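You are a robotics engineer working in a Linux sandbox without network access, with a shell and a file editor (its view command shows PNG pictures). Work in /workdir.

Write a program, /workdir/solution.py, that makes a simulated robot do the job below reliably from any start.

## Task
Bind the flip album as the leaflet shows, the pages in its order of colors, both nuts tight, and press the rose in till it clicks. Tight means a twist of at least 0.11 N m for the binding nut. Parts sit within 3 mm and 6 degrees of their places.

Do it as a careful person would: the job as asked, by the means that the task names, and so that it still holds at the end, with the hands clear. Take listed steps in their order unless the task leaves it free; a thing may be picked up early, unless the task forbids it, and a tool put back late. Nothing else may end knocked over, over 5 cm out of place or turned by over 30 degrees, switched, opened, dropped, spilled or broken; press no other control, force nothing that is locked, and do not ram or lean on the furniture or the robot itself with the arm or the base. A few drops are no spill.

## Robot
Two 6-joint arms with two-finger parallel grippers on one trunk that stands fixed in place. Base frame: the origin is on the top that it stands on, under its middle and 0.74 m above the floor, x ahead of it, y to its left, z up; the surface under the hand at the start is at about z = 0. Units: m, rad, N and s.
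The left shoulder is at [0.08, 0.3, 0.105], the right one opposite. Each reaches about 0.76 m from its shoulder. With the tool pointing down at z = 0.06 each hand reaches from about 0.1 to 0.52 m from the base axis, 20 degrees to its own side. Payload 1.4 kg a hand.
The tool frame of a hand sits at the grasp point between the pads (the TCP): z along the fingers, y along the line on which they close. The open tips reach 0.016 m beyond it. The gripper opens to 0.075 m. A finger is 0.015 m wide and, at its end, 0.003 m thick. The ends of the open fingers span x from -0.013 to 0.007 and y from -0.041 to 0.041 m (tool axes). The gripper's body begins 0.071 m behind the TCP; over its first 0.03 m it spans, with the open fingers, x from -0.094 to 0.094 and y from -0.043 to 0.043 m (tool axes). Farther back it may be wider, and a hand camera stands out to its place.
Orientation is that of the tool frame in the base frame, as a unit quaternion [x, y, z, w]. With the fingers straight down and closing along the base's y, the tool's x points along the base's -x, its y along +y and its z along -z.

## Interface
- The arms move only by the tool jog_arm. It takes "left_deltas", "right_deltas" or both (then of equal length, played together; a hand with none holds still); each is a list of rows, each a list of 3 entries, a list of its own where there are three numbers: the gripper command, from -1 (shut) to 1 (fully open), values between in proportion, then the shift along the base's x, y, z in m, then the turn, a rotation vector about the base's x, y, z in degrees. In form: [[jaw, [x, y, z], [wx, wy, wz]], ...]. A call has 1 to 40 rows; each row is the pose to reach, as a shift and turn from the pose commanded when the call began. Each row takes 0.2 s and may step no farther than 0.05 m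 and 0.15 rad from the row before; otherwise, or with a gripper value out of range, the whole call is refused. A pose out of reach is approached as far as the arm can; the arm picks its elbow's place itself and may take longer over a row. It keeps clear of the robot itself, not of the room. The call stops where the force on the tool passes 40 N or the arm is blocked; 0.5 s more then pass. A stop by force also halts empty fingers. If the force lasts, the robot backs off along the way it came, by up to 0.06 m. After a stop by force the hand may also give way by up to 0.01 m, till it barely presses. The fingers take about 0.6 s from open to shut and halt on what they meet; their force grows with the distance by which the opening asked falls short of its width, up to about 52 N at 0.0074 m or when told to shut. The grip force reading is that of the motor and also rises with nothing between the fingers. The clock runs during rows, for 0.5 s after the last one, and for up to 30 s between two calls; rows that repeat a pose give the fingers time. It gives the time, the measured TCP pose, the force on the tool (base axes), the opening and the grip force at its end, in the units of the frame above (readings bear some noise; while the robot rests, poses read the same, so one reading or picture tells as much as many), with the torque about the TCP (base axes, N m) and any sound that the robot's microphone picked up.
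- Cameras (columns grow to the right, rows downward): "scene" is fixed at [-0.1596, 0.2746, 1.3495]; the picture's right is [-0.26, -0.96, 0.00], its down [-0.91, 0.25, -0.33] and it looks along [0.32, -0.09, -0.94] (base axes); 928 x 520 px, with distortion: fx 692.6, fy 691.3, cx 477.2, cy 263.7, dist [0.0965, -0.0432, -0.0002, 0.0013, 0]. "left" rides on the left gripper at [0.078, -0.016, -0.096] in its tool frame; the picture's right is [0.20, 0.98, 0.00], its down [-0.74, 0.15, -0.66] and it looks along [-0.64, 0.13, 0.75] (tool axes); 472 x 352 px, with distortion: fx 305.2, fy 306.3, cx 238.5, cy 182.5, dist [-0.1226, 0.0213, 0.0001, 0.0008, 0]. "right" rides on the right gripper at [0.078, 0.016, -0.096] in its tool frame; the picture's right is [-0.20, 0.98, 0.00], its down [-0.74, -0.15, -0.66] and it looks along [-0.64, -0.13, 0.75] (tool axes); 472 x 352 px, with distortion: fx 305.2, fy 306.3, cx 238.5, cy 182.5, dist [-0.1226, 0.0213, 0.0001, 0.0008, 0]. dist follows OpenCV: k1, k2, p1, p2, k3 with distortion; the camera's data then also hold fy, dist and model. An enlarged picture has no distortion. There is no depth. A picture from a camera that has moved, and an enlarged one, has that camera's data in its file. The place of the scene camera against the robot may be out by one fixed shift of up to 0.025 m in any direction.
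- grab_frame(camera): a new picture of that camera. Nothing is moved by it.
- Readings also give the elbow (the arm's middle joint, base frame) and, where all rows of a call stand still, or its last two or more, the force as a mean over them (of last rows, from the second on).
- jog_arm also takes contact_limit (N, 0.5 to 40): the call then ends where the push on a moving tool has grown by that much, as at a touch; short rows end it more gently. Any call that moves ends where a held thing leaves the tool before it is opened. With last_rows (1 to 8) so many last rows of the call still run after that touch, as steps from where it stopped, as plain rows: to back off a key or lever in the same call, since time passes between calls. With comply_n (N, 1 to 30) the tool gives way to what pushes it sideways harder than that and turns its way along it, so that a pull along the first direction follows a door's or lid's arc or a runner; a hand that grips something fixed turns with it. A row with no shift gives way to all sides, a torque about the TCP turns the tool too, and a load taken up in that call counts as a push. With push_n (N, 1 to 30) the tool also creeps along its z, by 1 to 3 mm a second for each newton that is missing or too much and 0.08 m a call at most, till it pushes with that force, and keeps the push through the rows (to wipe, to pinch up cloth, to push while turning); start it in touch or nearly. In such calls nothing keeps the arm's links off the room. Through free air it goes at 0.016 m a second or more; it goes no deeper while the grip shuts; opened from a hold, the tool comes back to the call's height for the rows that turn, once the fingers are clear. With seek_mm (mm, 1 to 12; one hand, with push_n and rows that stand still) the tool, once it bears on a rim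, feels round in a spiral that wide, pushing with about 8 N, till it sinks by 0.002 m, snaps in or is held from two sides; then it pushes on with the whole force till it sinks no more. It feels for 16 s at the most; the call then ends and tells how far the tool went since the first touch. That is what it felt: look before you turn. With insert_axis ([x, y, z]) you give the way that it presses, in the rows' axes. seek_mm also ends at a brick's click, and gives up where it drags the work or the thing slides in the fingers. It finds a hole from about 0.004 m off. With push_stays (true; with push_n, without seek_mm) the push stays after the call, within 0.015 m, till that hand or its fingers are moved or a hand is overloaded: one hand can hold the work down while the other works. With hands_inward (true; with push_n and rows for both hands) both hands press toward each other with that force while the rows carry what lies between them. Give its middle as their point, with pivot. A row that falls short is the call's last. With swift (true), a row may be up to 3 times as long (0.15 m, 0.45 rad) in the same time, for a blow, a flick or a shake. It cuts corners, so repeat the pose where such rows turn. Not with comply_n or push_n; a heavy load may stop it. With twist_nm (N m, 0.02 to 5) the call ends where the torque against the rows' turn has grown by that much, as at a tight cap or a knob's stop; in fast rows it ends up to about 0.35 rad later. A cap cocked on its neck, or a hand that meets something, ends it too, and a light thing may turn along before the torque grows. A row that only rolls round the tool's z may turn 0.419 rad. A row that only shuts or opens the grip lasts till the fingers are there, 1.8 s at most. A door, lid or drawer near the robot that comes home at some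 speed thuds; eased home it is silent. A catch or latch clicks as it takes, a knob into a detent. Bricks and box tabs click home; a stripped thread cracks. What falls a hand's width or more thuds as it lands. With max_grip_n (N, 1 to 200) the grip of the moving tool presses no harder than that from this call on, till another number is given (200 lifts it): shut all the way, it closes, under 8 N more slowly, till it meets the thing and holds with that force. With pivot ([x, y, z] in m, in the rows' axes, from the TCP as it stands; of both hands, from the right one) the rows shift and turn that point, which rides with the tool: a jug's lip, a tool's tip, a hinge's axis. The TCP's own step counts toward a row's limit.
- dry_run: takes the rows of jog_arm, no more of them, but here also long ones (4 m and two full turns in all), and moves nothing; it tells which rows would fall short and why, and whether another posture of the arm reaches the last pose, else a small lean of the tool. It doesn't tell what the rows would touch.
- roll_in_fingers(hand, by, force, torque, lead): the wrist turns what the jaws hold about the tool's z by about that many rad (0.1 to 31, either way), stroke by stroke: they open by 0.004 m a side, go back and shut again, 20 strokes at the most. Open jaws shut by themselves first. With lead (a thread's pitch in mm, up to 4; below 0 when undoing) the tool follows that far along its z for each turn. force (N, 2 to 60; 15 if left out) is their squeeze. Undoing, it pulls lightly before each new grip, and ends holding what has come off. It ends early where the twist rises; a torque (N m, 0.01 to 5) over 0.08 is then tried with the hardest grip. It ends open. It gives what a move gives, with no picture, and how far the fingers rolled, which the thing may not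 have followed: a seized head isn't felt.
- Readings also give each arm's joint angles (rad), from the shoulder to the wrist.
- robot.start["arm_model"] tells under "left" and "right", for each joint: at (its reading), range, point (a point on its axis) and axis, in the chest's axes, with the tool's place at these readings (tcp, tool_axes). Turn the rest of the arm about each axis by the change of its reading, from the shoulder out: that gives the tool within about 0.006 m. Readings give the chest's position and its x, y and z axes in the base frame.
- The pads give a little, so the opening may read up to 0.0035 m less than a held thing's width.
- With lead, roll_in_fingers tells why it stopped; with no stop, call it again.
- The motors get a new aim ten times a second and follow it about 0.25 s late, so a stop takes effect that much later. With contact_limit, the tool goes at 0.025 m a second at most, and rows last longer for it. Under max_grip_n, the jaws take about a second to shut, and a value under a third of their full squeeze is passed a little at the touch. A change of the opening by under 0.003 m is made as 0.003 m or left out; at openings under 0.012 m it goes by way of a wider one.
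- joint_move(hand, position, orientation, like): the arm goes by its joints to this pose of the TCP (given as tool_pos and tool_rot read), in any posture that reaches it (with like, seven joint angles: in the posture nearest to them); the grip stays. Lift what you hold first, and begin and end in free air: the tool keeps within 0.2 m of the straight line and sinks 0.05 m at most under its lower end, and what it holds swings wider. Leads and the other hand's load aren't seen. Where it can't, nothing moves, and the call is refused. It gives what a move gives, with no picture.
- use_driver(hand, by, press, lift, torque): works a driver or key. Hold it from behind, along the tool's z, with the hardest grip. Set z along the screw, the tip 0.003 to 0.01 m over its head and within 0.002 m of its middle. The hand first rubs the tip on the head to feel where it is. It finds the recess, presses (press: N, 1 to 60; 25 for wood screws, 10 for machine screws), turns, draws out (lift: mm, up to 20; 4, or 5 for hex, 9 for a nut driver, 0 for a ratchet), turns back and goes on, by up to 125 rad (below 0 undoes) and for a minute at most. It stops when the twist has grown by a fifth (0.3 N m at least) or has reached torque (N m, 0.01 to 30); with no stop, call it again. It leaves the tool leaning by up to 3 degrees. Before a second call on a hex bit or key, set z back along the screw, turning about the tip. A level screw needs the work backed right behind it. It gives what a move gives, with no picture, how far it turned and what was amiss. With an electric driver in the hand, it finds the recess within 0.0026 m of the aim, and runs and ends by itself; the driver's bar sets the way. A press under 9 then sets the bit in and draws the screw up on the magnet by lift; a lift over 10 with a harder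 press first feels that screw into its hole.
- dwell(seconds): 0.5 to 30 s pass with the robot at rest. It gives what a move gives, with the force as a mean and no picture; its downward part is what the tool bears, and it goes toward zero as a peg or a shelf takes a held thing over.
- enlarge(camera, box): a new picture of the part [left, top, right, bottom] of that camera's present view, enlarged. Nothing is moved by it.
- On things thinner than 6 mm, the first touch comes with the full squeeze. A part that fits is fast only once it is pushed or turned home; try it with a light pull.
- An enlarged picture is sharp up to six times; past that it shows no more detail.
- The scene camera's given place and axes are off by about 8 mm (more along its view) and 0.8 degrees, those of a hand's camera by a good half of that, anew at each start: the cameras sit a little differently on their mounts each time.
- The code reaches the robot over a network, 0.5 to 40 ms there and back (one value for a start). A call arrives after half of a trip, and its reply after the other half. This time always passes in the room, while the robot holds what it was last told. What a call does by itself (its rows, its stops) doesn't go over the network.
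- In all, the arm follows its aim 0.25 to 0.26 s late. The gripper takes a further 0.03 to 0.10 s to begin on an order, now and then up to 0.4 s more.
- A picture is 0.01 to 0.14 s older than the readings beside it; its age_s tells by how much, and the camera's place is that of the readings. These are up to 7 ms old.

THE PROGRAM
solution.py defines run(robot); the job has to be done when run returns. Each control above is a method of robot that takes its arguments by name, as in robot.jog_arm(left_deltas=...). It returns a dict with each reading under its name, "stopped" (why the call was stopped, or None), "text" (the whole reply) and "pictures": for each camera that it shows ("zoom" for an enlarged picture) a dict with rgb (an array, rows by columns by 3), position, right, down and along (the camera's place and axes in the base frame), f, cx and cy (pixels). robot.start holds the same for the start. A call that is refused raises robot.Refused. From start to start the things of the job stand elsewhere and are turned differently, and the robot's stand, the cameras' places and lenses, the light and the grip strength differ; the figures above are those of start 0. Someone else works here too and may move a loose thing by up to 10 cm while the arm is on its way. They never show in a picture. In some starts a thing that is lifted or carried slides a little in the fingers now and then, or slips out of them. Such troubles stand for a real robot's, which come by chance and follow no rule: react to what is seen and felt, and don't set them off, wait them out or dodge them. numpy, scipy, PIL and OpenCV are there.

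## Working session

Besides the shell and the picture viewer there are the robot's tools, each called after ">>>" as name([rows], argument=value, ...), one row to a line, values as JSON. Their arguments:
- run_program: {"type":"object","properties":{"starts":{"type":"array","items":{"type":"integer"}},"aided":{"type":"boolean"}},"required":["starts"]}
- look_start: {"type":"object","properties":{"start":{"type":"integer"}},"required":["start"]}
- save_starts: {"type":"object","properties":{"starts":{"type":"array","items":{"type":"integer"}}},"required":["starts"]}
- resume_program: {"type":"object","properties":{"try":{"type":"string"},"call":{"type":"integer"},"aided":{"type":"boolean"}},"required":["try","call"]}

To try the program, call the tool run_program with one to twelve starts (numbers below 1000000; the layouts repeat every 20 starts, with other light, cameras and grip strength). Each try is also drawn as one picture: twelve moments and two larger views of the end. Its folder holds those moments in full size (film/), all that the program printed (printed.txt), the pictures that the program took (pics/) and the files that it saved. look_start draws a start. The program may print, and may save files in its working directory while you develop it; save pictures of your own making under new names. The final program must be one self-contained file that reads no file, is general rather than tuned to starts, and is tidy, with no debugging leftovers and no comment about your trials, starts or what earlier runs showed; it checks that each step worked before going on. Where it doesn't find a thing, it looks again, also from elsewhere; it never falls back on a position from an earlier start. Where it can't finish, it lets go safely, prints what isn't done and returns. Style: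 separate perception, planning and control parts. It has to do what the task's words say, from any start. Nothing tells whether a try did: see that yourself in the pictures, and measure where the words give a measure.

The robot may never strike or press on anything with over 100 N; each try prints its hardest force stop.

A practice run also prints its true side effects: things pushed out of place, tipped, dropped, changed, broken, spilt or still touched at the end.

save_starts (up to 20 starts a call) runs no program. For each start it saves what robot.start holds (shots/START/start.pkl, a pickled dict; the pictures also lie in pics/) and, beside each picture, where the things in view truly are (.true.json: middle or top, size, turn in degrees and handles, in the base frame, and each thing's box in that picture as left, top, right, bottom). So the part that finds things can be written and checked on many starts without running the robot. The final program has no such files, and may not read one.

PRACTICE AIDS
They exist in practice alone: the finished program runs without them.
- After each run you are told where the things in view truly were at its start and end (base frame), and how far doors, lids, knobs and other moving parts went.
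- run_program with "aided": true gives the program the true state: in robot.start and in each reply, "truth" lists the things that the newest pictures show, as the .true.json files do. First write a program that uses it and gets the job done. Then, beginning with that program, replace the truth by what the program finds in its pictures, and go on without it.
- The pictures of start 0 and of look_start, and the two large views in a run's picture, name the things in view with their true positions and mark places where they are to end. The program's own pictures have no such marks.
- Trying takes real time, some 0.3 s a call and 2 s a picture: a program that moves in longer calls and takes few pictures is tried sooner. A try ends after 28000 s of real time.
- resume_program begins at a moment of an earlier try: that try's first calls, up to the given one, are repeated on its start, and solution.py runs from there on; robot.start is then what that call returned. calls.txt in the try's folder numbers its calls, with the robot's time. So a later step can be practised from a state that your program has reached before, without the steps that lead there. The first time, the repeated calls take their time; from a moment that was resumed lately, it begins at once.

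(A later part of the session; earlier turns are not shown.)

```bash
cd /workdir && cat src/c_view.py src/d_boards.py src/d_turned.py
```

```text
# -------------------------------------------------------------------------------------------- perception

# Hue with its spread in degrees, least and greatest saturation, least chroma.
COLOURS = {"red": (350, 24, 0.22, 2, 0.07), "yellow": (49, 11, 0.40, 2, 0.16), "green": (110, 38, 0.20, 2, 0.08),
           "blue": (213, 16, 0.29, 2, 0.13), "purple": (275, 26, 0.22, 2, 0.08), "wood": (32, 11, 0.32, 2, 0.11),
           "brass": (46, 19, 0.34, 2, 0.08), "leaf": (100, 42, 0.20, 2, 0.02), "paper": (34, 22, 0.12, 0.52, 0.012)}


def hue_saturation_value(colours):
    hsv = cv2.cvtColor(np.asarray(colours, np.float32).reshape(1, -1, 3) / 255, cv2.COLOR_RGB2HSV)
    return np.moveaxis(hsv.reshape(np.shape(colours)), -1, 0)


def ramp(values, middle, width):
    return np.clip((values - middle) / width + 0.5, 0, 1)


def colour_score(colours, name):
    h, s, v = hue_saturation_value(colours)
    if name == "hole":
        return ramp(-v, -0.55 * np.median(v[colour_score(colours, "brass") >= min(0.5, colour_score(colours, "brass").max())]), 0.1)
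    hue, spread, least, greatest, chroma = COLOURS[name]
    off = np.abs((h - hue + 180) % 360 - 180)
    return (ramp(-off, -spread, 0.6 * spread) * ramp(s, least, 0.1) * ramp(-s, -greatest, 0.1)
            * ramp(s * v, chroma, 0.6 * chroma))


class View:
    """One picture with its lens, the camera's pose in the world and a mask of what the hand hides."""

    def __init__(self, picture, camera=None):
        self.rgb = np.ascontiguousarray(picture["rgb"])
        self.image = self.rgb.astype(np.float32)
        self.height, self.width = self.rgb.shape[:2]
        self.focal = np.array([picture["f"], picture.get("fy", picture["f"])], float)
        self.centre = np.array([picture["cx"], picture["cy"]], float)
        self.dist = np.array(picture.get("dist", np.zeros(5)), float)
        axes = nearest_rotation(np.array([picture["right"], picture["down"], picture["along"]], float).T)
        self.reported = pose(axes, picture["position"])
        self.camera = self.reported if camera is None else camera
        self.hidden = np.zeros((self.height, self.width), np.uint8)
        self.joints, self.opening = None, FULL_OPENING

    def pixels(self, points):
        """Projects points given in the camera's frame."""
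        depth = np.maximum(points[..., 2], 1e-3)
        x, y = points[..., 0] / depth, points[..., 1] / depth
        k1, k2, p1, p2, k3 = self.dist
        r2 = np.minimum(x * x + y * y, 1.6)
        gain = 1 + r2 * (k1 + r2 * (k2 + r2 * k3))
        bent = np.stack([x * gain + 2 * p1 * x * y + p2 * (r2 + 2 * x * x),
                         y * gain + p1 * (r2 + 2 * y * y) + 2 * p2 * x * y], -1)
        return bent * self.focal + self.centre

    def project(self, points):
        return self.pixels(apply(inverse(self.camera), points))

    def rays(self, pixels):
        """Unit rays in the camera's frame."""
        lens = np.array([[self.focal[0], 0, self.centre[0]], [0, self.focal[1], self.centre[1]], [0, 0, 1]])
        flat = cv2.undistortPoints(np.asarray(pixels, float).reshape(-1, 1, 2), lens, self.dist)[:, 0]
        return unit(np.c_[flat, np.ones(len(flat))])

    def on_plane(self, pixels, z):
        rays = self.rays(pixels) @ self.camera[:3, :3].T
        return self.camera[:3, 3] + rays * ((z - self.camera[2, 3]) / np.minimum(rays[:, 2], -1e-3))[:, None]

    def sample(self, pixels, image=None):
        image = self.image if image is None else image
        grid = pixels.reshape(len(pixels), -1, 2).astype(np.float32)
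        values = cv2.remap(image, grid[..., 0], grid[..., 1], cv2.INTER_LINEAR, borderMode=cv2.BORDER_REPLICATE)
        return values.reshape(pixels.shape[:-1] + image.shape[2:])

    def shows(self, pixels, border=4, hidden=None):
        hidden = self.hidden if hidden is None else hidden
        u, v = pixels[..., 0], pixels[..., 1]
        inside = (u > border) & (u < self.width - 1 - border) & (v > border) & (v < self.height - 1 - border)
        return inside & (hidden[np.clip(v, 0, self.height - 1).astype(int), np.clip(u, 0, self.width - 1).astype(int)] == 0)

    def hide(self, points, margin=3, mask=None):
        """Masks the convex hull of points given in the camera's frame."""
        mask = self.hidden if mask is None else mask
        hull = cv2.convexHull(np.clip(self.pixels(points), -4000, 4000).round().astype(np.int32))
        cv2.fillConvexPoly(mask, hull, 1)
        cv2.polylines(mask, [hull], True, 1, 2 * margin + 1)

    def covers(self, body, points):
        """Which of the points lie in the picture within the outline of a body, given by points of its own."""
        hull = cv2.convexHull(self.project(body).astype(np.float32))
        return np.array([cv2.pointPolygonTest(hull, tuple(pixel), True) > -2 for pixel in self.project(points)])

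    def clutter(self, points):
        """For each point: 0 where the picture shows bare table or mat behind it, 1 where it shows something coloured."""
        pixels = self.project(points)
        _, saturation, value = hue_saturation_value(self.sample(pixels[:, None])[:, 0])
        return np.where(self.shows(pixels), ramp(saturation, 0.38, 0.1) * ramp(saturation * value, 0.07, 0.04), 0.4)

    def is_bare(self, points):
        """Whether the picture shows one plain surface at all these points."""
        pixels = self.project(points)
        brightness = self.sample(pixels[:, None])[:, 0].mean(1)
        return self.shows(pixels).all() and self.clutter(points).max() < 0.5 and brightness.max() < 1.7 * brightness.min()

    def hide_fingers(self, mount):
        self.hidden[:] = 0
        pieces = [on_finger(section_corners(FINGER_SECTIONS[index:index + 2]), side, self.opening)
                  for index in range(len(FINGER_SECTIONS) - 1) for side in (-1, 1)]
        for piece in pieces + [PALM]:
            self.hide(apply(inverse(mount), piece))


def edge_profiles(view, pixels, normals, reach):
    """Colours across edges in steps of half a pixel, from 3 pixels before the reach to 3 beyond it."""
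    steps = np.arange(-reach - 3, reach + 3.01, 0.5)
    along = np.c_[-normals[:, 1], normals[:, 0]]
    grid = (pixels[:, None, None] + steps[None, :, None, None] * normals[:, None, None]
            + np.array([-1, 0, 1])[None, None, :, None] * along[:, None, None])
    return view.sample(grid).mean(2)


def strongest_edges(profiles, likeness, reach):
    """Offset and strength of the clearest step in each profile that has the wanted colour just before it."""
    slope = np.linalg.norm(profiles[:, 2:] - profiles[:, :-2], axis=2)
    offsets = np.arange(-reach, reach + 0.01, 0.5)
    step = slope[:, 5:-5]
    score = (np.minimum(step, 30) + 0.02 * step) * likeness[:, 3:-9] * np.exp(-0.5 * (offsets / reach) ** 2)
    rows, best = np.arange(len(score))[:, None], score.argmax(1) + 5
    for _ in range(2):
        best = np.clip(best + slope[rows, best[:, None] + [-1, 0, 1]].argmax(1) - 1, 3, slope.shape[1] - 4)
    peak = slope[rows, best[:, None] + np.arange(-3, 4)]
    peak = np.maximum(peak - 0.5 * peak[:, 3:4], 0)
    return (best - 5) * 0.5 - reach + peak @ (np.arange(-3, 4) * 0.5) / (peak.sum(1) + 1e-6), score.max(1)


def colour_likeness(colours, wanted):
    """Near 1 for the wanted colour, also in shade."""
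    ratio = np.log(colours + 12) - np.log(wanted + 12)
    shade = ratio.mean(-1)
    return np.exp(-((ratio - shade[..., None]) ** 2).sum(-1) / 0.22 ** 2 - (shade / 0.7) ** 2)


class Matches:
    """Model points with the picture edges found for them. Points of one edge form a group."""

    def __init__(self, points, targets, normals, weights, expected, groups=None):
        self.points, self.targets, self.normals = points, targets, normals
        self.weights, self.expected = weights, expected
        self.groups = np.zeros(len(points), int) if groups is None else groups

    @staticmethod
    def joined(many, group_step=20):
        fields = [np.concatenate([getattr(part, field) for part in many])
                  for field in ("points", "targets", "normals", "weights", "expected")]
        return Matches(*fields, np.concatenate([part.groups + group_step * index for index, part in enumerate(many)]))

    def errors(self, view, seen):
        return ((self.targets - view.pixels(apply(seen, self.points))) * self.normals).sum(1)

    def slopes(self, view, seen):
        """How each error falls with a small shift and turn of the model in its own frame."""
        moved = view.pixels(apply(seen, self.points + np.vstack([np.zeros(3), np.eye(3) * 1e-5])[:, None]))
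        shift = ((moved[1:] - moved[0]) * self.normals).sum(2).T / 1e-5
        return np.c_[shift, np.cross(self.points, shift)]


def match_board(view, board, seen, reach, place=None, hidden=None):
    """Looks for the edges of a board that lies at place within a model which the camera sees at seen."""
    place = np.eye(4) if place is None else place
    edges, where = board.edges, seen @ place
    toward = inverse(where)[:3, 3] - edges.points
    pixels, ahead, inside, foot = view.pixels(apply(where, edges.points + np.stack(
        [0 * edges.inward, np.cross(EZ, edges.inward) * 1e-4, edges.inward * 1e-4, -np.outer(edges.wall, EZ)])))
    normals = unit(ahead - pixels)[:, ::-1] * (-1, 1)
    normals *= -np.sign(((inside - pixels) * normals).sum(1))[:, None]
    wall_width = ((foot - pixels) * normals).sum(1) * np.where(edges.on_print, -1, 1)
    expected = (view.shows(pixels, hidden=hidden) & (toward[:, 2] > 0.15 * np.linalg.norm(toward, axis=1))
                & ~(edges.on_print & (wall_width > 0.5)))
    colours = view.sample((pixels - normals * (reach / 2 + 2.5))[:, None])[:, 0]
    plain = expected & ~edges.on_print & (colour_score(colours, board.colour) > 0.3)
    weights, offsets = np.zeros((2, len(pixels)))
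    if plain.sum() >= 6:
        profiles = edge_profiles(view, pixels, normals, reach)
        offsets, strength = strongest_edges(profiles, colour_likeness(profiles, np.median(colours[plain], 0)), reach)
        weights = edges.weight * np.where(wall_width > 0.5, 0.3, 1.0) * (expected & (strength > 2.5))
    return Matches(apply(place, edges.points), pixels + normals * offsets[:, None], normals, weights, expected, edges.group)


class Fit:
    """A model's pose in the camera's frame, with how well the picture bears it out."""

    def __init__(self, view, seen, matches, model):
        self.view, self.seen, self.matches, self.model = view, seen, matches, model
        self.errors = matches.errors(view, seen)
        self.good = (matches.weights > 0) & (np.abs(self.errors) < 0.9)
        self.count = int(self.good.sum())
        self.extent = self.count / len(self.good)
        shown = np.bincount(matches.groups, matches.expected)
        found = np.bincount(matches.groups, self.good)
        self.share = float((found / np.maximum(shown, 8)).sum() / max(np.minimum(shown / 8, 1).sum(), 1))
        slopes = matches.slopes(view, seen)
        self.information = slopes.T @ (slopes * (matches.weights * self.good)[:, None]) / EDGE_NOISE ** 2
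        flat = np.ix_([0, 1, 5], [0, 1, 5])
        self.spread = float(np.sqrt(np.linalg.inv((self.information + LOOSE_PRIOR)[flat]).diagonal() @ [1, 1, 0.05 ** 2]))

    @property
    def world(self):
        return self.view.camera @ self.seen


EDGE_NOISE = 0.7
LOOSE_PRIOR = pose_information(0.03, 0.03, 0.03, 0.15, 0.15, 0.3)


def fit_edges(view, match, seen, reaches, prior=None, information=LOOSE_PRIOR, model=None):
    """Moves a model till its edges lie on those in the picture. match(seen, reach) finds the edges."""
    prior = seen if prior is None else prior
    for reach in reaches:
        matches = match(seen, reach)
        if not matches.weights.any():
            break
        for scale in (reach, 0.6 * reach, 0.4 * reach):
            errors, slopes = matches.errors(view, seen), matches.slopes(view, seen)
            weights = matches.weights / (1 + (errors / scale) ** 2) ** 2 / EDGE_NOISE ** 2
            pull = slopes.T @ (weights * errors) + information @ pose_vector(inverse(seen) @ prior)
            seen = seen @ pose_from(np.linalg.solve(slopes.T @ (slopes * weights[:, None]) + information, pull))
    return Fit(view, seen, matches, model)


def fit_board(view, board, seen, reaches=(8, 5, 3, 2), **prior):
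    return fit_edges(view, lambda at, reach: match_board(view, board, at, reach), seen, reaches, model=board, **prior)


def finger_edges(view, seen, opening):
    """Points on the outline of both fingers, with their pixels and outward normals."""
    spans = ((0.1, 0.9, 14), (0.1, 0.88, 9), (0.45, 0.55, 2), (0.25, 0.8, 4), (0.1, 0.75, 16))
    segment = np.concatenate([np.full(span[2], index) for index, span in enumerate(spans)])
    along = np.concatenate([np.linspace(*span) for span in spans])[:, None]
    steps = np.diff(FINGER_OUTLINE, axis=0)[segment]
    points, ahead = (np.vstack([on_finger(FINGER_OUTLINE[segment] + steps * (along + extra), side, opening)
                                for side in (-1, 1)]) for extra in (0, 0.01))
    pixels = view.pixels(apply(seen, points))
    tangents = unit(view.pixels(apply(seen, ahead)) - pixels)
    return points, pixels, np.c_[tangents[:, 1], -tangents[:, 0]] * np.repeat([1, -1], len(segment))[:, None]


def locate_mount(views, given):
    """The camera's true pose on the hand, from the dark fingers before the blend of many backgrounds."""
    blend = copy.copy(views[0])
    blend.image = np.mean([view.image for view in views], 0)
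    blend.hidden = np.zeros_like(blend.hidden)
    grey = np.log(blend.image.mean(2) + 10)
    points, pixels, normals = finger_edges(blend, inverse(given), blend.opening)
    shifts = np.mgrid[-14:14.1, -14:14.1, -14:14.1:2].reshape(3, -1).T * MM
    moved = blend.pixels(apply(inverse(given), points + shifts[:, None]))
    contrast = blend.sample(moved + 2 * normals, grey) - blend.sample(moved - 2 * normals, grey)

    def match(seen, reach):
        points, pixels, normals = finger_edges(blend, seen, blend.opening)
        profiles = edge_profiles(blend, pixels, normals, reach)
        darkness = profiles.mean(2).min(1, keepdims=True) + 10
        offsets, strength = strongest_edges(profiles, (darkness / (profiles.mean(2) + 10)) ** 2, reach)
        shown = blend.shows(pixels) & (pixels[:, 1] < 0.8 * blend.height)
        return Matches(points, pixels + normals * offsets[:, None], normals, 1.0 * (shown & (strength > 2.5)), shown)

    seen = inverse(given) @ pose(None, shifts[np.minimum(contrast, 0.5).sum(1).argmax()])
    return fit_edges(blend, match, seen, (4, 3, 2), information=pose_information(*np.repeat([0.01, 0.4 * DEG], 3)))


class Plan:
    """A picture laid flat on a level plane."""

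    STEP = 2 * MM
    RANGE = 0.42

    def __init__(self, view, z):
        self.view, self.z = view, z
        cells = np.arange(-self.RANGE, self.RANGE, 5 * self.STEP)
        points = self.points(view.camera[0, 3] + cells, view.camera[1, 3] + cells)
        shown = points[self.shown(points)]
        low, high = (shown.min(0) - 0.04, shown.max(0) + 0.04) if len(shown) else (np.zeros(3), np.full(3, 0.1))
        self.grid = self.points(np.arange(low[0], high[0], self.STEP), np.arange(low[1], high[1], self.STEP))
        self.known = self.shown(self.grid)
        self.colours = view.sample(view.project(self.grid))

    def points(self, xs, ys):
        x, y = np.meshgrid(xs, ys)
        return np.stack([x, y, np.full_like(x, self.z)], -1)

    def shown(self, points):
        local = apply(inverse(self.view.camera), points)
        distance = np.linalg.norm(local, axis=-1)
        return (local[..., 2] > 0.62 * distance) & (distance < self.RANGE) & self.view.shows(self.view.pixels(local))


@functools.lru_cache(maxsize=None)
def board_stencil(half_width, degrees):
    """Weights on a plan's cells: positive on a board's rim, less so within, negative around it."""
    x, y = np.meshgrid(*[np.arange(-39, 40) * Plan.STEP] * 2)
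    cosine, sine = np.cos(degrees * DEG), np.sin(degrees * DEG)
    inside = np.minimum(HALF_LENGTH - np.abs(x * cosine + y * sine), half_width - np.abs(y * cosine - x * sine))
    weights = np.where(inside > 9 * MM, 0.15, np.clip(inside / (2 * MM), -1, 1)) * (inside > -7 * MM)
    return (weights / np.abs(weights).sum()).astype(np.float32)


def board_guesses(plan, board, count):
    """Likely poses of a board by its colour and outline."""
    score = ((2 * colour_score(plan.colours, board.colour) - 1) * plan.known).astype(np.float32)
    if (score > 0).sum() < 80:
        return []
    angles = range(0, 180, 5)
    fits = np.array([cv2.filter2D(score, -1, board_stencil(board.half_width, angle), borderType=cv2.BORDER_CONSTANT)
                     for angle in angles])
    best, guesses = fits.max(0), []
    while len(guesses) < count and best.max() > 0.33:
        cell = np.unravel_index(best.argmax(), best.shape)
        guess = flat_pose(*plan.grid[cell][:2], plan.z - board.thickness, angles[fits[(slice(None), *cell)].argmax()] * DEG)
        local = np.abs(apply(inverse(guess), plan.grid))
        best[(local[..., 0] < HALF_LENGTH) & (local[..., 1] < 2 * board.half_width + 6 * MM)] = 0
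        guesses.append(guess)
    return guesses


def looks_right(view, board, seen):
    """Whether the colours within the outline are those of the board."""
    for points, wanted in ((board.coloured, True), (board.light, False)):
        pixels = view.pixels(apply(seen, points))
        pixels = pixels[view.shows(pixels)]
        if len(pixels) > 2 and np.mean((colour_score(view.sample(pixels[:, None]), board.colour) > 0.2) == wanted) < 0.65:
            return False
    return True


def lying_prior(slack):
    """How far a board on the table is taken to be from a guess; slack is for an arm not yet calibrated."""
    return pose_information(0.02, 0.02, 8 * MM * slack, 2.5 * DEG * slack, 2.5 * DEG * slack, 0.3)


def find_boards(view, names, slack=1.0, height=0.012, share=0.84):
    """Fits of those of the named boards that a picture shows clearly."""
    plan, guesses, found = Plan(view, height + 3 * MM), {}, []
    for board in (BOARDS[name] for name in names):
        if board.colour not in guesses:
            guesses[board.colour] = board_guesses(plan, board, 6 if board.name == "spacer" else 3)
        for guess in guesses[board.colour]:
            for yaw in (0,) if board.name == "spacer" else (0, np.pi):
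                seen = inverse(view.camera) @ guess @ flat_pose(0, 0, 0, yaw)
                fit = fit_board(view, board, seen, (9, 6, 4, 2.5, 2), information=lying_prior(slack))
                if (fit.share > share and fit.extent > 0.4 and fit.spread < 1.0 * MM
                        and looks_right(view, board, fit.seen) and abs(fit.world[2, 3] - height) < 0.02 * slack):
                    found.append(fit)
    kept = []
    for fit in sorted(found, key=lambda fit: -fit.share):
        if all(length(fit.world[:3, 3] - other.world[:3, 3]) > 15 * MM for other in kept):
            kept.append(fit)
    return kept


def turned_outline(profile, eye):
    """Points on the outline that a convex turned piece has from an eye, each with the outline's direction."""
    steps = np.diff(profile, axis=0)
    normals, out = unit(steps[:, ::-1] * (1, -1)), ring(32 if profile[:, 0].max() > 4 * MM else 16)
    level = normals[:, 0] * profile[:-1, 0] - normals[:, 1] * (eye[2] - profile[:-1, 1])
    facing = np.outer(normals[:, 0], out @ eye[:2]) > level[:, None]
    corner, spoke = np.nonzero(facing[:-1] != facing[1:])
    rims = profile[corner + 1]
    rows = [np.c_[rims[:, :1] * out[spoke], rims[:, 1], -out[spoke, 1], out[spoke, 0], np.zeros(len(spoke))]]
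    for start, step, across, limit in zip(profile, steps, normals[:, 0] * length(eye[:2]), level):
        if abs(limit) < abs(across):
            for angle in np.arctan2(eye[1], eye[0]) + np.arccos(limit / across) * np.array([-1, 1]):
                spread = np.array([[np.cos(angle), np.sin(angle), 0], EZ])
                count = int(length(step) * length(unit(eye)[:2]) / (1.6 * MM))
                along = (np.arange(count)[:, None] + 0.5) / max(count, 1)
                rows.append(np.c_[(start + step * along) @ spread, np.tile(unit(step @ spread), (count, 1))])
    rows = np.vstack(rows)
    return rows[:, :3], rows[:, 3:]


def silhouettes(view, pieces, seen):
    """The pieces with their hulls in the picture, the farthest first."""
    eye = inverse(seen)[2, 3]
    order = sorted(pieces, key=lambda piece: -max(piece.profile[0, 1] - eye, eye - piece.profile[-1, 1]))
    return [(piece, cv2.convexHull(view.pixels(apply(seen, turned_points(piece.profile))).astype(np.float32))) for piece in order]


def giving_way(profiles, colour):
    """High where a colour gives way to something else just ahead."""
    score = colour_score(profiles, colour)
    return (0.15 + 0.85 * score) * (1 - 0.7 * np.roll(score, -7, axis=1))


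def match_outline(view, pieces, seen, reach, place=None, hidden=None):
    """Looks for the outline of a turned part that stands at place within a model which the camera sees at seen."""
    place = np.eye(4) if place is None else place
    where = seen @ place
    layers, matches = silhouettes(view, pieces, where), []
    scale = view.focal[0] / length(where[:3, 3])
    for index, (piece, own) in enumerate(layers):
        points, directions = turned_outline(piece.profile, inverse(where)[:3, 3])
        pixels, ahead = view.pixels(apply(where, np.stack([points, points + directions * 1e-4])))
        normals = unit(ahead - pixels)[:, ::-1] * (-1, 1)
        normals *= np.sign(((pixels - own.mean(0)) * normals).sum(1))[:, None]
        covers = [hull for rank, (other, hull) in enumerate(layers) if rank > index or (rank < index and other.colour == piece.colour)]
        free = [all(cv2.pointPolygonTest(hull, tuple(pixel), True) < -0.7 for hull in covers) for pixel in pixels]
        expected = view.shows(pixels, hidden=hidden) & np.array(free, bool)
        tolerance = max(1.0, scale * max(piece.roughness, 0.25 * MM))
        offsets, strength = np.zeros((2, len(points)))
        if expected.any():
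            span = np.ceil(min(reach * tolerance, max(reach, 4 * MM * scale)))
            profiles = edge_profiles(view, pixels, normals, span)
            offsets, strength = strongest_edges(profiles, giving_way(profiles, piece.colour), span)
        matches.append(Matches(apply(place, points), pixels + normals * offsets[:, None], normals / tolerance,
                               1.0 * (expected & (strength > 2.5)), expected, np.full(len(points), pieces.index(piece))))
    return Matches.joined(matches, 0)


class Window:
    """The surroundings of a point in a picture, at a fixed scale, scored by the colours of a turned part."""

    CELL = 0.6 * MM
    SIZE = 121

    def __init__(self, view, part, point):
        self.view, self.part = view, part
        self.middle = view.pixels(point)
        self.step = self.CELL * view.focal[0] / point[2]
        cells = (np.mgrid[:self.SIZE, :self.SIZE].T - self.SIZE // 2) * self.step + self.middle
        colours = view.sample(cells, cv2.GaussianBlur(view.image, (0, 0), max(0.4 * self.step, 0.3)))
        self.known = view.shows(cells).astype(np.float32)
        self.scores = {colour: (colour_score(colours, colour) * self.known).astype(np.float32) for colour in part.main_colours}

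    def regions(self, seen):
        """For each colour, the cells that the part fills with it and a band round them."""
        labels = np.zeros((self.SIZE, self.SIZE), np.uint8)
        colours = list(self.scores)
        for piece, hull in silhouettes(self.view, self.part.pieces, seen):
            corners = (((hull - self.middle) / self.step + self.SIZE // 2) * 8).round().astype(np.int32)
            cv2.fillConvexPoly(labels, corners, colours.index(piece.colour) + 1 if piece.colour in colours else 0, shift=3)
        for index, colour in enumerate(colours):
            inside = (labels == index + 1).astype(np.uint8)
            band = cv2.dilate(inside, cv2.getStructuringElement(cv2.MORPH_ELLIPSE, (11, 11))) - inside
            yield self.part.main_colours[colour], self.scores[colour], inside.astype(np.float32), band.astype(np.float32)

    def agreement(self, seen):
        """1 where the picture has just the part's colours at a pose, 0 or less where it has no trace of it."""
        gain = total = 1e-6
        for weight, score, inside, band in self.regions(seen):
            gain += weight * (score * (2 * inside - band) - inside * self.known).sum()
            total += weight * inside.sum()
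        return float(gain / total)

    def best_shift(self, seen):
        """The pose moved across the line of sight to where its colours agree best, and by how much they do."""
        gain, core = 0, (slice(30, -30),) * 2
        for weight, score, inside, band in self.regions(seen):
            gain = gain + weight * (cv2.matchTemplate(score, (2 * inside - band)[core], cv2.TM_CCORR) - inside.sum())
        cell = np.array(np.unravel_index(gain.argmax(), gain.shape))[::-1] - 30
        ray = self.view.rays(self.middle + cell * self.step)[0]
        return float(gain.max()), pose(seen[:3, :3], ray * length(seen[:3, 3]))


TURNED_PRIOR = pose_information(0.01, 0.01, 0.01, 15 * DEG, 15 * DEG, 1 * DEG)


def fit_turned(view, part, point):
    """The best fit of a part near a point of the world, in whatever way it lies, with how its colours agree."""
    to_camera = inverse(view.camera)
    window = Window(view, part, apply(to_camera, point))
    guesses = sorted((window.best_shift(to_camera @ pose(rotation, point)) for rotation in part.attitudes), key=lambda guess: -guess[0])
    fits = [fit_edges(view, lambda at, reach: match_outline(view, part.pieces, at, reach), seen, (6, 4, 3, 2),
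                      information=TURNED_PRIOR, model=part)
            for _, seen in guesses[:5]]
    for fit in fits:
        fit.agreement = window.agreement(fit.seen)
    return max(fits, key=lambda fit: fit.agreement + fit.share - 2 * part.unrest(fit.world))


def blobs(view, part, count=4):
    """Points at which a picture shows a spot of a part's size and colours, each with how much it stands out."""
    plan = Plan(view, 15 * MM)
    logs = np.log(plan.colours + 8)
    shade = logs.mean(2, keepdims=True)
    features = np.dstack([4 * (logs - shade), 0.7 * shade])
    coloured = np.max([colour_score(plan.colours, colour) for colour in part.main_colours if colour != "hole"], 0)
    inner, fine = cv2.GaussianBlur(features, (0, 0), 2.0), cv2.GaussianBlur(features, (0, 0), 1.0)
    offsets = (ring(12) * 20 * MM / Plan.STEP).round().astype(int)
    contrasts = np.array([np.minimum(np.linalg.norm(inner - np.roll(fine, offset, (0, 1)), axis=2), 0.8)
                          * np.roll(plan.known, offset, (0, 1)) for offset in offsets])
    score = np.sort(contrasts, 0)[1:5].mean(0) * cv2.GaussianBlur(coloured * plan.known, (0, 0), 2.5) ** 2
    score = cv2.GaussianBlur(score, (0, 0), 1.0)
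    peaks = np.argwhere((score >= cv2.dilate(score, np.ones((15, 15)))) & (score > 0.1))
    return sorted(((float(score[tuple(cell)]), plan.grid[tuple(cell)]) for cell in peaks), key=lambda blob: -blob[0])[:count]


def turned_candidates(view, part):
    """Places at which a wide picture may show a turned part, each with a score that is near 2 for a clear one."""
    fits = [(contrast, fit_turned(view, part, point)) for contrast, point in blobs(view, part) if contrast > 0.4]
    return [(contrast + fit.agreement + fit.share / 2 - 20 * max(abs(fit.world[2, 3] - 0.025) - 0.025, 0),
             view.on_plane(view.project(fit.world[:3, 3]), np.clip(fit.world[2, 3], 0.012, 0.06))[0]) for contrast, fit in fits]
```

```bash
cd /workdir && cat src/e_calibration.py src/e_world.py src/f_plan.py src/g_control.py
```

```text
# ------------------------------------------------------------------------------------------- calibration

class Calibration:
    """Finds the errors of both arms from repeated sightings of boards that lie level at a known height."""

    JITTER = np.diag(np.repeat([0.5 * MM, 0.15 * DEG], 3) ** 2)
    DEPTH_SPREAD = 0.004

    def __init__(self, arms):
        self.arms, self.marks, self.sightings, self.first_fresh = arms, [], [], 0

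    def clear(self):
        self.marks, self.sightings, self.first_fresh = [], [], 0

    def disturb(self):
        """Things have been touched, so that later sightings are no longer matched with earlier ones."""
        self.first_fresh = len(self.marks)

    def add(self, arm, fit, z, reach=4 * MM):
        """Notes a sighting and gives its mark. Within the reach it counts as one more of a board sighted before."""
        place = levelled(fit.world, z)
        for index, mark in list(enumerate(self.marks))[self.first_fresh:]:
            if mark.model is fit.model and length(mark.position - place[:3, 3]) < reach:
                break
        else:
            index, mark = len(self.marks), Flat(fit.model, place)
            self.marks.append(mark)
        flip = flat_pose(0, 0, 0, np.pi if fit.model.name == "spacer" and mark.place[:2, 0] @ place[:2, 0] < 0 else 0)
        held = arm.mount @ fit.seen @ flip
        depth = np.r_[fit.matches.points[fit.good].mean(0) - inverse(fit.seen)[:3, 3], 0, 0, 0] * self.DEPTH_SPREAD
        own, hand = adjoint(flip), adjoint(inverse(held))
        spread = own @ (np.linalg.inv(fit.information + LOOSE_PRIOR) + np.outer(depth, depth)) @ own.T + hand @ self.JITTER @ hand.T
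        self.sightings.append((self.arms.index(arm), fit.view.joints, held, np.linalg.inv(spread), index))
        return mark

    def solve(self, scales=(4, 4)):
        """One round for each scale, which is the size in spreads from which a sighting counts as stray."""
        size = len(CalibratedChain.USUAL)
        first_mark = size * len(self.arms)
        prior = np.r_[np.tile(CalibratedChain.SPREAD ** -2, len(self.arms)), np.ones(3 * len(self.marks))]
        for scale in scales:
            normal = np.diag(prior)
            pull = prior * np.r_[np.concatenate([arm.chain.USUAL - arm.chain.errors for arm in self.arms]),
                                 np.zeros(3 * len(self.marks))]
            for arm, joints, held, information, mark in self.sightings:
                hand, slopes = self.arms[arm].chain.sensitivity(joints)
                to_mark = inverse(self.marks[mark].place)
                error = pose_vector(to_mark @ hand @ held)
                slopes = np.c_[adjoint(to_mark) @ slopes, -np.eye(6)[:, [0, 1, 5]]]
                weighted = slopes.T @ information / (1 + error @ information @ error / scale ** 2)
                at = np.r_[arm * size + np.arange(size), first_mark + 3 * mark + np.arange(3)]
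                normal[np.ix_(at, at)] += weighted @ slopes
                pull[at] -= weighted @ error
            step = np.linalg.solve(normal, pull)
            for arm, change in zip(self.arms, step[:first_mark].reshape(-1, size)):
                arm.chain.adopt(arm.chain.errors + change)
            for mark, (x, y, yaw) in zip(self.marks, step[first_mark:].reshape(-1, 3)):
                mark.place = mark.place @ flat_pose(x, y, 0, yaw)
        for arm in self.arms:
            for view in arm.views:
                view.camera = arm.chain.hand(view.joints) @ arm.mount


# ------------------------------------------------------------------------------------------- world model

class Thing:
    """A loose part and where it was last seen or put. It is lost when that place is no more than a hint."""

    def __init__(self, model, place):
        self.model, self.place, self.lost = model, place, False

    @property
    def name(self):
        return self.model.name

    @property
    def position(self):
        return self.place[:3, 3]

    @property
    def bottom(self):
        return lowest(self.place, self.model.points)

    def boxes(self):
        return [(self.place, *self.model.bounds)]

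    def match(self, view, seen, reach, hidden=None):
        raise NotImplementedError

    def fit(self, view, seen, reaches, hidden=None, **prior):
        return fit_edges(view, lambda at, reach: self.match(view, at, reach, hidden), seen, reaches, model=self.model, **prior)


class Flat(Thing):
    """A cover, page or spacer."""

    def match(self, view, seen, reach, hidden=None):
        return match_board(view, self.model, seen, reach, hidden=hidden)

    def is_clear(self, fit):
        return fit.share > 0.72 and fit.count > 60 and fit.spread < 1.0 * MM and looks_right(fit.view, self.model, fit.seen)

    def fit_near(self, view, place):
        """The best fit within about a centimetre of a place."""
        fits = []
        for offset in np.vstack([np.zeros(2), ring(6) * 6 * MM, ring(8) * 12 * MM]):
            guess = inverse(view.camera) @ place @ pose(None, (*offset, 0))
            fits.append(self.fit(view, guess, (8, 5, 3, 2), information=lying_prior(1)))
            if fits[-1].share > 0.9 and self.is_clear(fits[-1]):
                break
        return max(fits, key=lambda fit: fit.share + self.is_clear(fit))

    def find(self, view):
        """Fits of parts of this kind anywhere in a picture."""
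        for height, slack, share in ((0.012, 3, 0.84), (0.04, 3, 0.84), (0.02, 6, 0.74)):
            fits = find_boards(view, [self.name], slack, height, share)
            if fits:
                break
        return fits


class Round(Thing):
    """A nut or the rose."""

    def match(self, view, seen, reach, hidden=None):
        return match_outline(view, self.model.pieces, seen, reach, hidden=hidden)

    def is_clear(self, fit):
        return fit.share > 0.68 and fit.count > 32 and fit.agreement > 0.42 and -8 * MM < lowest(fit.world, self.model.points) < 0.07

    def resting(self, fit, levels):
        """The fit's pose, moved along the line of sight onto the level that it is seen to rest on."""
        place = fit.world
        if tilt_of(place) < 7 * DEG:
            place = pose(None, place[:3, 3])
        drop = min((lowest(place, self.model.points) - level for level in levels), key=abs)
        sight = place[:3, 3] - fit.view.camera[:3, 3]
        return shifted(place, -sight * drop / sight[2]) if abs(drop) < 3.2 * MM else place


class Album(Flat):
    """The back cover with the layers that are on its posts and what is fixed on top."""

    def __init__(self, place, layers=None):
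        super().__init__(BOARDS["back"], place)
        self.layers = layers or [(self.model, np.eye(4))]
        self.fittings = []

    @property
    def top(self):
        return sum(board.thickness for board, _ in self.layers)

    @property
    def height(self):
        return max([POST_TOP] + [place[2, 3] + part.top for part, place in self.fittings])

    @staticmethod
    def seat(board, z):
        return flat_pose(0, HOLE_Y - board.hole_y, z, 0)

    def with_layer(self, board):
        return Album(self.place, self.layers + [(board, self.seat(board, self.top))])

    def boxes(self):
        low, high = self.model.bounds
        panel = self.layers[-1][0].height - self.layers[-1][0].thickness
        posts = [(self.place, (x - 5 * MM, HOLE_Y - 3 * MM, 0), (x + 5 * MM, HOLE_Y + 3 * MM, POST_TOP)) for x in (-HOLE_X, HOLE_X)]
        fittings = [(self.place @ place, *(part.bounds * (0.9, 0.9, 1))) for part, place in self.fittings]
        return [(self.place, low, (high[0], high[1], self.top + panel))] + posts + fittings

    def match(self, view, seen, reach, hidden=None):
        """By the tips of the posts and by the uppermost page or cover."""
        hidden = (view.hidden if hidden is None else hidden).copy()
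        for part, place in self.fittings:
            view.hide(apply(seen @ place, part.points), 3, hidden)
        matches = [match_outline(view, [POST_THREAD], seen, reach, pose(None, hole), hidden) for hole in self.model.holes()]
        board, place = self.layers[-1]
        if board.name == "spacer":
            view.hide(apply(seen @ place, board.corners(1 * MM)), 2, hidden)
            board, place = self.layers[-2]
        return Matches.joined(matches + [match_board(view, board, seen, reach, place, hidden)])

    def is_clear(self, fit):
        return fit.share > 0.72 and fit.count > 90 and fit.spread < 1.0 * MM

    def find(self, view):
        guesses = [fit.seen @ flat_pose(0, 0, 0, yaw) @ inverse(place) for board, place in self.layers[-2:]
                   for fit in find_boards(view, [board.name], 2, MAT_TOP + place[2, 3], 0.6)
                   for yaw in ((0, np.pi) if board.name == "spacer" else (0,))]
        fits = [self.fit(view, guess, (5, 3, 2), information=lying_prior(1)) for guess in guesses]
        return [fit for fit in fits if self.is_clear(fit)]


def fixed_boxes():
    """The robot's own pole and arm bases, and the wall at its right."""
    spans = [((-0.05, -0.045, 0), (0.045, 0.045, 0.6)), ((-1, -1, 0), (1, -0.42, 1))]
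    for y in (-0.3, 0.3):
        spans += [((0.03, y - 0.03, 0), (0.09, y + 0.03, 0.12)), ((0.02, y - 0.1, 0), (0.1, y + 0.1, 0.008))]
    return [(np.eye(4), low, high) for low, high in spans]


def rest_boxes(board, place):
    """The two rails on which a board lies."""
    reach = board.half_width + 15 * MM
    return [(place, (x - 5 * MM, -reach, -9 * MM), (x + 5 * MM, reach, -0.5 * MM)) for x in (-30 * MM, 30 * MM)]


def leaflet_box(spacer):
    """The leaflet stands behind the spacers and leans back."""
    away = spacer @ flat_pose(0, 0, 0, 0 if spacer[0, 0] > 0 else np.pi)
    foot = levelled(away, 0) @ pose(turn(EY * 25 * DEG), (HALF_LENGTH + 22 * MM, 0, 0))
    return foot, (0, -0.23, 0), (0.05, 0.23, 0.3)


class World:
    def __init__(self):
        self.things, self.fixed = [], fixed_boxes()

    def named(self, name):
        return [thing for thing in self.things if thing.name == name]

    def obstacles(self, *left_out):
        return Obstacles(self.fixed + [box for thing in self.things if thing not in left_out for box in thing.boxes()])

    def is_taken(self, thing, point):
        """Whether another part of the same kind is known to be at a point."""
        twins = [other.position for other in self.named(thing.name) if other is not thing]
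        for album in self.named("back"):
            twins += [apply(album.place, place[:3, 3]) for model, place in album.layers[1:] + album.fittings if model is thing.model]
        return any(length((point - twin) * (1, 1, 0.3)) < 14 * MM for twin in twins)


# ---------------------------------------------------------------------------------------------- planning

SAFE_HEIGHT = 75 * MM
CLEAR_SIGHT = unit(np.array([0.0, -0.2, 1.0]))


class Obstacles:
    """Boxes that the hand keeps clear of, each given by a pose and its two far corners in that frame."""

    def __init__(self, boxes):
        self.frames = np.array([inverse(place) for place, _, _ in boxes])
        low, high = (np.array([box[index] for box in boxes], float) for index in (1, 2))
        self.middles, self.halves = (low + high) / 2, (high - low) / 2

    def clearance(self, points):
        local = np.einsum("bij,nj->bni", self.frames[:, :3, :3], points) + self.frames[:, None, :3, 3]
        outside = np.abs(local - self.middles[:, None]) - self.halves[:, None]
        return float((np.linalg.norm(np.maximum(outside, 0), axis=2) + np.minimum(outside.max(2), 0)).min())


def joint_line(chain, start, goal, step=0.1):
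    count = int(max(np.abs(goal - start).max() / step, length(chain.hand(goal)[:3, 3] - chain.hand(start)[:3, 3]) / 0.03))
    return list(np.linspace(start, goal, count + 2)[1:])


def straight_line(chain, start, goal, step, lever=0.1):
    """Joint angles along a straight line from the joint angles start to the pose goal."""
    first = chain.hand(start)
    count = int(max(length(goal[:3, 3] - first[:3, 3]) / step, length(turn_vector(goal[:3, :3] @ first[:3, :3].T)) / 0.08)) + 1
    path = [start]
    for index in range(1, count + 1):
        path.append(chain.nearest(between(first, goal, index / count), path[-1], lever, spare=0.015)[0])
    return path[1:]


def climb(chain, joints, points, height, outward=0.0):
    """The way up till all points are above a height. Where the arm ends, the hand leans."""
    path = []
    for _ in range(3):
        hand = chain.hand(joints)
        missing = height - lowest(hand, points)
        if missing < 3 * MM:
            break
        way = EZ + turn(EZ * chain.bearing(hand[:3, 3])) @ EX * outward
        path += straight_line(chain, joints, shifted(hand, way * missing), 15 * MM, lever=0.02)
        joints = path[-1]
    return path


def routes(chain, start, goal, points, obstacles, height=SAFE_HEIGHT):
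    """Ways up, across and down, the best first. points are those of the hand and its load in the tool's frame."""
    def room(path):
        hands = [chain.hand(joints) for joints in path]
        return min(min(lowest(hand, points) - height + 20 * MM, obstacles.clearance(apply(hand, points))) for hand in hands)

    def way_out(joints, extra, wide):
        hand = chain.hand(joints)
        close = wide and chain.radius(hand[:3, 3]) < 0.2
        path = [joints] + climb(chain, joints, points, height + extra, 0.7 * close)
        if close:
            hand = chain.hand(path[-1])
            path += straight_line(chain, path[-1], pose(hand[:3, :3], chain.around(0.22, chain.bearing(hand[:3, 3]), hand[2, 3])), 20 * MM)
        return path

    tight = []
    for wide, extra in itertools.product((False, True), (0, 20 * MM, 45 * MM)):
        up, down = way_out(start, extra, wide), way_out(goal, extra, wide)
        middle = (up[-1] + down[-1]) / 2
        over = chain.nearest(pose(chain.hand(middle)[:3, :3], chain.around(0.27, -middle[0], 0.13)), middle, 0.02)[0]
        for across in (joint_line(chain, up[-1], down[-1]),
                       joint_line(chain, up[-1], over) + joint_line(chain, over, down[-1])):
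            path, free = up[1:] + across + down[-2::-1], room(across)
            if free > 10 * MM:
                yield path
            else:
                tight.append((free, path))
    for _, path in sorted(tight, key=lambda entry: -entry[0]):
        yield path


def viewpoints(chain, mount, target, distance, roll, obstacles):
    """Joint angles at which the camera sees a target clear of the fingers, the best first."""
    bearing, points = chain.bearing(target), hand_points(FULL_OPENING)
    sight = apply(mount, CLEAR_SIGHT * distance)
    options = [(abs(tilt) + abs(swing) / 2, tilt, swing) for tilt in range(-40, 50, 8) for swing in range(-100, 101, 25)]
    for _, tilt, swing in sorted(options):
        rotation = hand_rotation(bearing, tilt * DEG) @ turn(-EZ * (roll + swing * DEG))
        hand = pose(rotation, target - rotation @ sight)
        if lowest(hand, points) > SAFE_HEIGHT and obstacles.clearance(apply(hand, points)) > 15 * MM:
            joints = chain.solve(hand, spare=0.06)
            if joints is not None:
                yield joints


class Grip:
    """A way to hold a part: the hand's pose in the part's frame, the jaw's opening before, and the squeeze."""

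    def __init__(self, hand, opening, force, cost, room=2.5 * MM):
        self.hand, self.opening, self.force, self.cost, self.room = hand, opening, force, cost, room

    @property
    def pitch(self):
        """The angle between the fingers and the part's own downward direction."""
        return float(np.arccos(np.clip(-self.hand[2, 2], -1, 1)))


def tips_at(rotation, x, y, z):
    """The hand's pose with the middle of its tips over x, y and their lowest corner at z."""
    middle = rotation @ (EZ * TIP)
    return pose(rotation, np.array([x, y, z + TIP_HALF_WIDTH * abs(rotation[2, 0])]) - middle)


def floor_under(thing):
    return MAT_TOP if thing.bottom > MAT_TOP / 2 else 0.0


def board_grips(thing):
    """Grips across a board's long edges. On a rest the tips reach below it; on the table they touch that."""
    board, grips = thing.model, []
    for (margin, room, penalty), along in itertools.product(((15, 2.5, 0), (8, 1.0, 40), (6, -2.5, 120)), (0, -14, 14, -28, 28)):
        opening = board.width + margin * MM
        for tilt, heading in itertools.product((0, 8, 14, 20, 26, 32, -8, -16, -28), (0, np.pi)):
            hand = tips_at(hand_rotation(heading, tilt * DEG), along * MM, 0, -3.2 * MM)
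            lack = max(floor_under(thing) - 1 * MM - lowest(thing.place @ hand, hand_points(opening)), 0)
            if lack < board.thickness + 2 * MM:
                grips.append(Grip(raised(hand, lack), opening, 12, abs(tilt - 3) + 1.5 * abs(along) + penalty, room * MM))
    return grips


def turned_grips(thing, chain, view):
    """Grips across a round part's waist. They cost less the more they run along its axis and the freer they land."""
    part, axis, grips = thing.model, thing.place[:3, 2], []
    lean, bearing = np.arctan2(axis[1], axis[0]), chain.bearing(thing.position)
    headings = (lean, lean + np.pi) if abs(axis[2]) < np.cos(10 * DEG) else bearing + np.arange(-120, 121, 15) * DEG
    for heading, tilt, (margin, penalty) in itertools.product(headings, range(-40, 41, 5), ((14, 0), (8, 10))):
        rotation, opening = hand_rotation(heading, tilt * DEG), part.width + margin * MM
        hand, points = pose(rotation, thing.position - rotation[:, 2] * (TIP - 6.5 * MM)), hand_points(opening)
        lack = max(thing.bottom + 3 * MM - lowest(hand, points), 0)
        if lack < 4 * MM:
            hand = shifted(hand, -rotation[:, 2] * lack / abs(rotation[2, 2]))
            grip = Grip(inverse(thing.place) @ hand, opening, 14, penalty + abs(wrap(heading - bearing)) * 2, 1.5 * MM)
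            grip.cost += grip.pitch / DEG
            if view is not None:
                low = apply(hand, points)
                low = low[(low[:, 2] < thing.bottom + 18 * MM) & ~view.covers(apply(thing.place, part.points), low)]
                grip.cost += 4 * view.clutter(low).sum() if len(low) else 0
            grips.append(grip)
    return grips


def backed_off(hand, distance):
    """A pose on the way in to another: between straight above it and straight behind it."""
    return shifted(hand, unit(EZ - hand[:3, 2]) * distance)


def can_work_at(chain, hand, opening, obstacles, lift=15 * MM, room=2.5 * MM):
    """Joint angles for a pose from which the hand can also rise straight, or None."""
    if obstacles.clearance(apply(hand, hand_points(opening))) < room:
        return None
    joints = chain.solve(hand, spare=0.05)
    if joints is None or chain.nearest(raised(hand, lift), joints, spare=0.04)[1] > 0.3 * MM:
        return None
    return joints


def spots_for(thing, giver, taker, obstacles, keep_off):
    """Level poses on the table, clear of known things, for one arm to put a thing and one to take it; the best first."""
    footprint = thing.model.points * (1, 1, 0) + EZ * 10 * MM
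    spots = []
    for x, y in itertools.product(np.arange(0.08, 0.42, 0.02), np.arange(-0.14, 0.62, 0.02)):
        point = np.array([x, y, 0])
        strain = max(giver.radius(point) - 0.38, 0) + max(0.24 - length(point), 0)
        if giver.radius(point) > 0.2 and 0.2 < taker.radius(point) < 0.42 and strain < 0.11 and length((point - keep_off)[:2]) > 0.11:
            for yaw in (0, 45, 90, 135) if isinstance(thing, Flat) else (0,):
                spot = flat_pose(x, y, 0, yaw * DEG)
                room = min(obstacles.clearance(apply(spot, footprint)), 40 * MM)
                if room > 18 * MM:
                    spots.append((length(point - thing.position) / 2 + 3 * strain - 5 * room, spot))
    return [spot for _, spot in sorted(spots, key=lambda entry: entry[0])]


def ways_to_set_down(thing, grip, spot):
    """Poses of a held thing on a spot, the most upright first."""
    if isinstance(thing, Flat):
        return [spot, spot @ flat_pose(0, 0, 0, np.pi)]
    rotations = [hand_rotation(heading * DEG, tilt * DEG) @ grip.hand[:3, :3].T for tilt in range(-40, 41, 5) for heading in range(0, 360, 30)]
    rotations = [rotation for rotation in rotations if tilt_of(rotation) < max(tilt_of(thing.place) + 3 * DEG, 8 * DEG)]
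    return [pose(rotation, (*spot[:2, 3], thing.model.standing(rotation, spot[2, 3]))) for rotation in sorted(rotations, key=tilt_of)]


def album_site(world, chain):
    """On the mat between the page rests, with the spine away from the arm."""
    pages = np.mean([thing.position for thing in world.things if thing.name in PAGE_ORDER + ("front",)], 0)
    spacers = np.mean([thing.position for thing in world.named("spacer")], 0)
    site = pages + unit(pages - spacers) * 68 * MM
    return flat_pose(site[0], site[1], MAT_TOP, chain.bearing(site) - np.pi / 2)


# ----------------------------------------------------------------------------------------------- control

class Arm:
    """Moves one arm by its calibrated model, makes up for the friction of its joints and takes its pictures."""

    LAG = np.array([5, 9, 12, 7, 8, 7]) * 1e-3

    def __init__(self, robot, side):
        self.robot, self.side = robot, side
        self.chain = CalibratedChain(robot.start, side)
        self.note(robot.start)
        self.given_mount = inverse(self.reading) @ View(robot.start["pictures"][side]).reported
        self.mount = self.given_mount
        self.aim, self.goal, self.sense, self.doubt = self.reading, self.joints, np.zeros(6), 0.9
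        self.jaw, self.held, self.parked = FULL_OPENING, None, True
        self.views = weakref.WeakSet()

    def note(self, reply):
        self.reply = reply
        self.reading = pose(Rotation.from_quat(reply[self.side + "_tool_rot"]).as_matrix(), reply[self.side + "_tool_pos"])
        coarse = np.array(reply[self.side + "_joint angles"])[Chain.USED]
        self.joints = 0.3 * coarse + 0.7 * self.chain.plain.nearest(self.reading, coarse, spare=-0.2)[0]
        self.opening = reply[self.side + "_opening"]
        self.force = np.array(reply[self.side + "_wrist_force"])

    @property
    def hand(self):
        return self.chain.hand(self.joints)

    def look(self):
        return self.adopt(View(self.robot.grab_frame(camera=self.side)["pictures"][self.side]))

    def look_closely(self, view, target, size):
        """An enlarged picture of what lies round a point that the present view shows."""
        whole = np.array([view.width, view.height])
        half = whole / 2 * np.clip(size * view.focal[1] / view.height / apply(inverse(view.camera), target)[2], 1 / 6, 0.7)
        low = np.clip(view.project(target) - half, 0, whole - 2 * half)
        box = [int(value) for value in (*low, *(low + 2 * half))]
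        return self.adopt(View(self.robot.enlarge(camera=self.side, box=box)["pictures"]["zoom"]))

    def adopt(self, view):
        view.joints, view.opening = self.joints, self.opening
        self.views.add(view)
        self.update(view)
        return view

    def update(self, view):
        view.camera = self.chain.hand(view.joints) @ self.mount
        view.hide_fingers(self.mount)

    def commands(self, path):
        """Poses that lead each joint by its lag, close enough together to be rows."""
        poses = [self.aim]
        for joints in path:
            step = joints - self.goal
            self.sense = np.where(np.abs(step) > 0.0012, np.sign(step), self.sense)
            self.goal = joints
            last, target = poses[-1], self.chain.plain.hand(joints + self.LAG * self.sense)
            gap = pose_vector(inverse(last) @ target)
            count = int(max(length(gap[:3]) / 0.048, length(gap[3:]) / 0.145)) + 1
            poses += [between(last, target, (index + 1) / count) for index in range(count)]
        return poses[1:]

    def row(self, aim):
        return [2 * self.jaw / FULL_OPENING - 1, (aim[:3, 3] - self.aim[:3, 3]).tolist(),
                (turn_vector(aim[:3, :3] @ self.aim[:3, :3].T) / DEG).tolist()]

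    def jog(self, rows, aim, **options):
        """Tells whether the rows, which end at the aim, ran without a stop."""
        self.note(self.robot.jog_arm(**{self.side + "_deltas": rows}, **options))
        self.aim, self.parked = aim, False
        arrived = not self.reply["stopped"] and "out of reach" not in self.reply["text"]
        if not arrived:
            self.lose_aim()
        return arrived

    def follow(self, path, free=True, **options):
        """Runs through joint angles; tells whether it got to the end without a stop."""
        poses = self.commands(path or [self.goal])
        for first in range(0, len(poses), 40):
            part = poses[first:first + 40]
            if not self.jog([self.row(aim) for aim in part], part[-1], **options):
                return False
        if free:
            self.aim = between(self.aim, self.chain.plain.hand(self.joints + self.LAG * self.sense), self.doubt)
            self.doubt = max(0.3, 0.6 * self.doubt)
        return True

    def lose_aim(self):
        """The robot has set a new aim by itself; the next free moves will show where."""
        self.aim, self.goal, self.sense, self.doubt = self.reading, self.joints, np.zeros(6), 0.9

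    def rebase(self):
        """Makes the next move start from where the hand is, not from where it was sent."""
        self.goal = self.joints
        self.aim = self.chain.plain.hand(self.joints + self.LAG * self.sense)

    def try_out(self, path):
        rows = [self.row(self.chain.plain.hand(joints)) for joints in path[::-1][::len(path) // 40 + 1][::-1]]
        try:
            return self.robot.dry_run(**{self.side + "_deltas": rows})["text"]
        except self.robot.Refused:
            return ""

    def may_stand_at(self, joints):
        """Whether the robot finds a posture clear of its own body. It is asked only where that is near."""
        position = self.chain.hand(joints)[:3, 3]
        if self.chain.radius(position) > 0.21 and length(position[:2]) > 0.19:
            return True
        return "no clear posture" not in self.try_out([joints])

    def travel(self, joints, points, obstacles, height=SAFE_HEIGHT):
        """Takes the best way that the robot's own body leaves free; tells whether it arrived."""
        for path in routes(self.chain, self.goal, joints, points, obstacles, height):
            if "robot's body" not in self.try_out(path):
                return self.follow(path + [joints])
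        return False

    def holds(self, width):
        return abs(self.opening - width + 1.2 * MM) < 3 * MM

    def slide(self, hand, step=10 * MM, lever=0.1, **options):
        return self.follow(straight_line(self.chain, self.goal, hand, step, lever), **options)

    def ease_to(self, hand, run_up=9 * MM, stages=3):
        """Comes to a pose from above in stages, each joint moving one way only, and corrects the aim after each."""
        joints = self.chain.nearest(hand, self.goal, spare=0.015)[0]
        way = joints - self.chain.nearest(raised(hand, run_up), joints, spare=0.015)[0]
        way = np.where(np.abs(way) > 0.003, np.sign(way), 1) * np.maximum(np.abs(way), 0.009)
        path = straight_line(self.chain, self.goal, self.chain.hand(joints - 1.4 * way), 15 * MM)
        for left in np.linspace(1, 0, stages + 1):
            self.doubt = max(self.doubt, 0.6)
            if not self.follow(path + [joints - left * way] * 2):
                return False
            path = []
        return True

    def settle(self, hand, tolerance=1.0 * MM, **approach):
        """Tells whether the hand came to a pose closely enough; its height counts half."""
        for _ in range(3):
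            if not self.ease_to(hand, **approach):
                return False
            if gap_between(raised(self.hand, (hand[2, 3] - self.hand[2, 3]) / 2), hand) < tolerance:
                return True
        return gap_between(self.hand, hand) < 3 * tolerance

    def lower(self, distance, overtravel=3 * MM, step=3 * MM, **options):
        """Goes on straight down from where the hand is; it may come to rest on something."""
        self.rebase()
        goal = raised(self.hand, -distance)
        extra = 0.0
        while self.slide(raised(goal, -extra), step, free=False, **options):
            missing = self.hand[2, 3] - goal[2, 3]
            if missing < 0.4 * MM or extra >= overtravel:
                return True
            extra = min(extra + missing + 0.3 * MM, overtravel)
        return False

    def set_jaw(self, opening, force=None):
        """Moves the fingers, with the joints' lead taken back so that the hand stays where it is."""
        self.goal, self.sense = self.joints, np.zeros(6)
        aim = self.commands([self.goal])[-1]
        rows = [self.row(aim)]
        self.jaw = float(np.clip(opening, 0, FULL_OPENING))
        self.jog(rows + [self.row(aim)] * 3, aim, **({} if force is None else {"max_grip_n": force}))
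```

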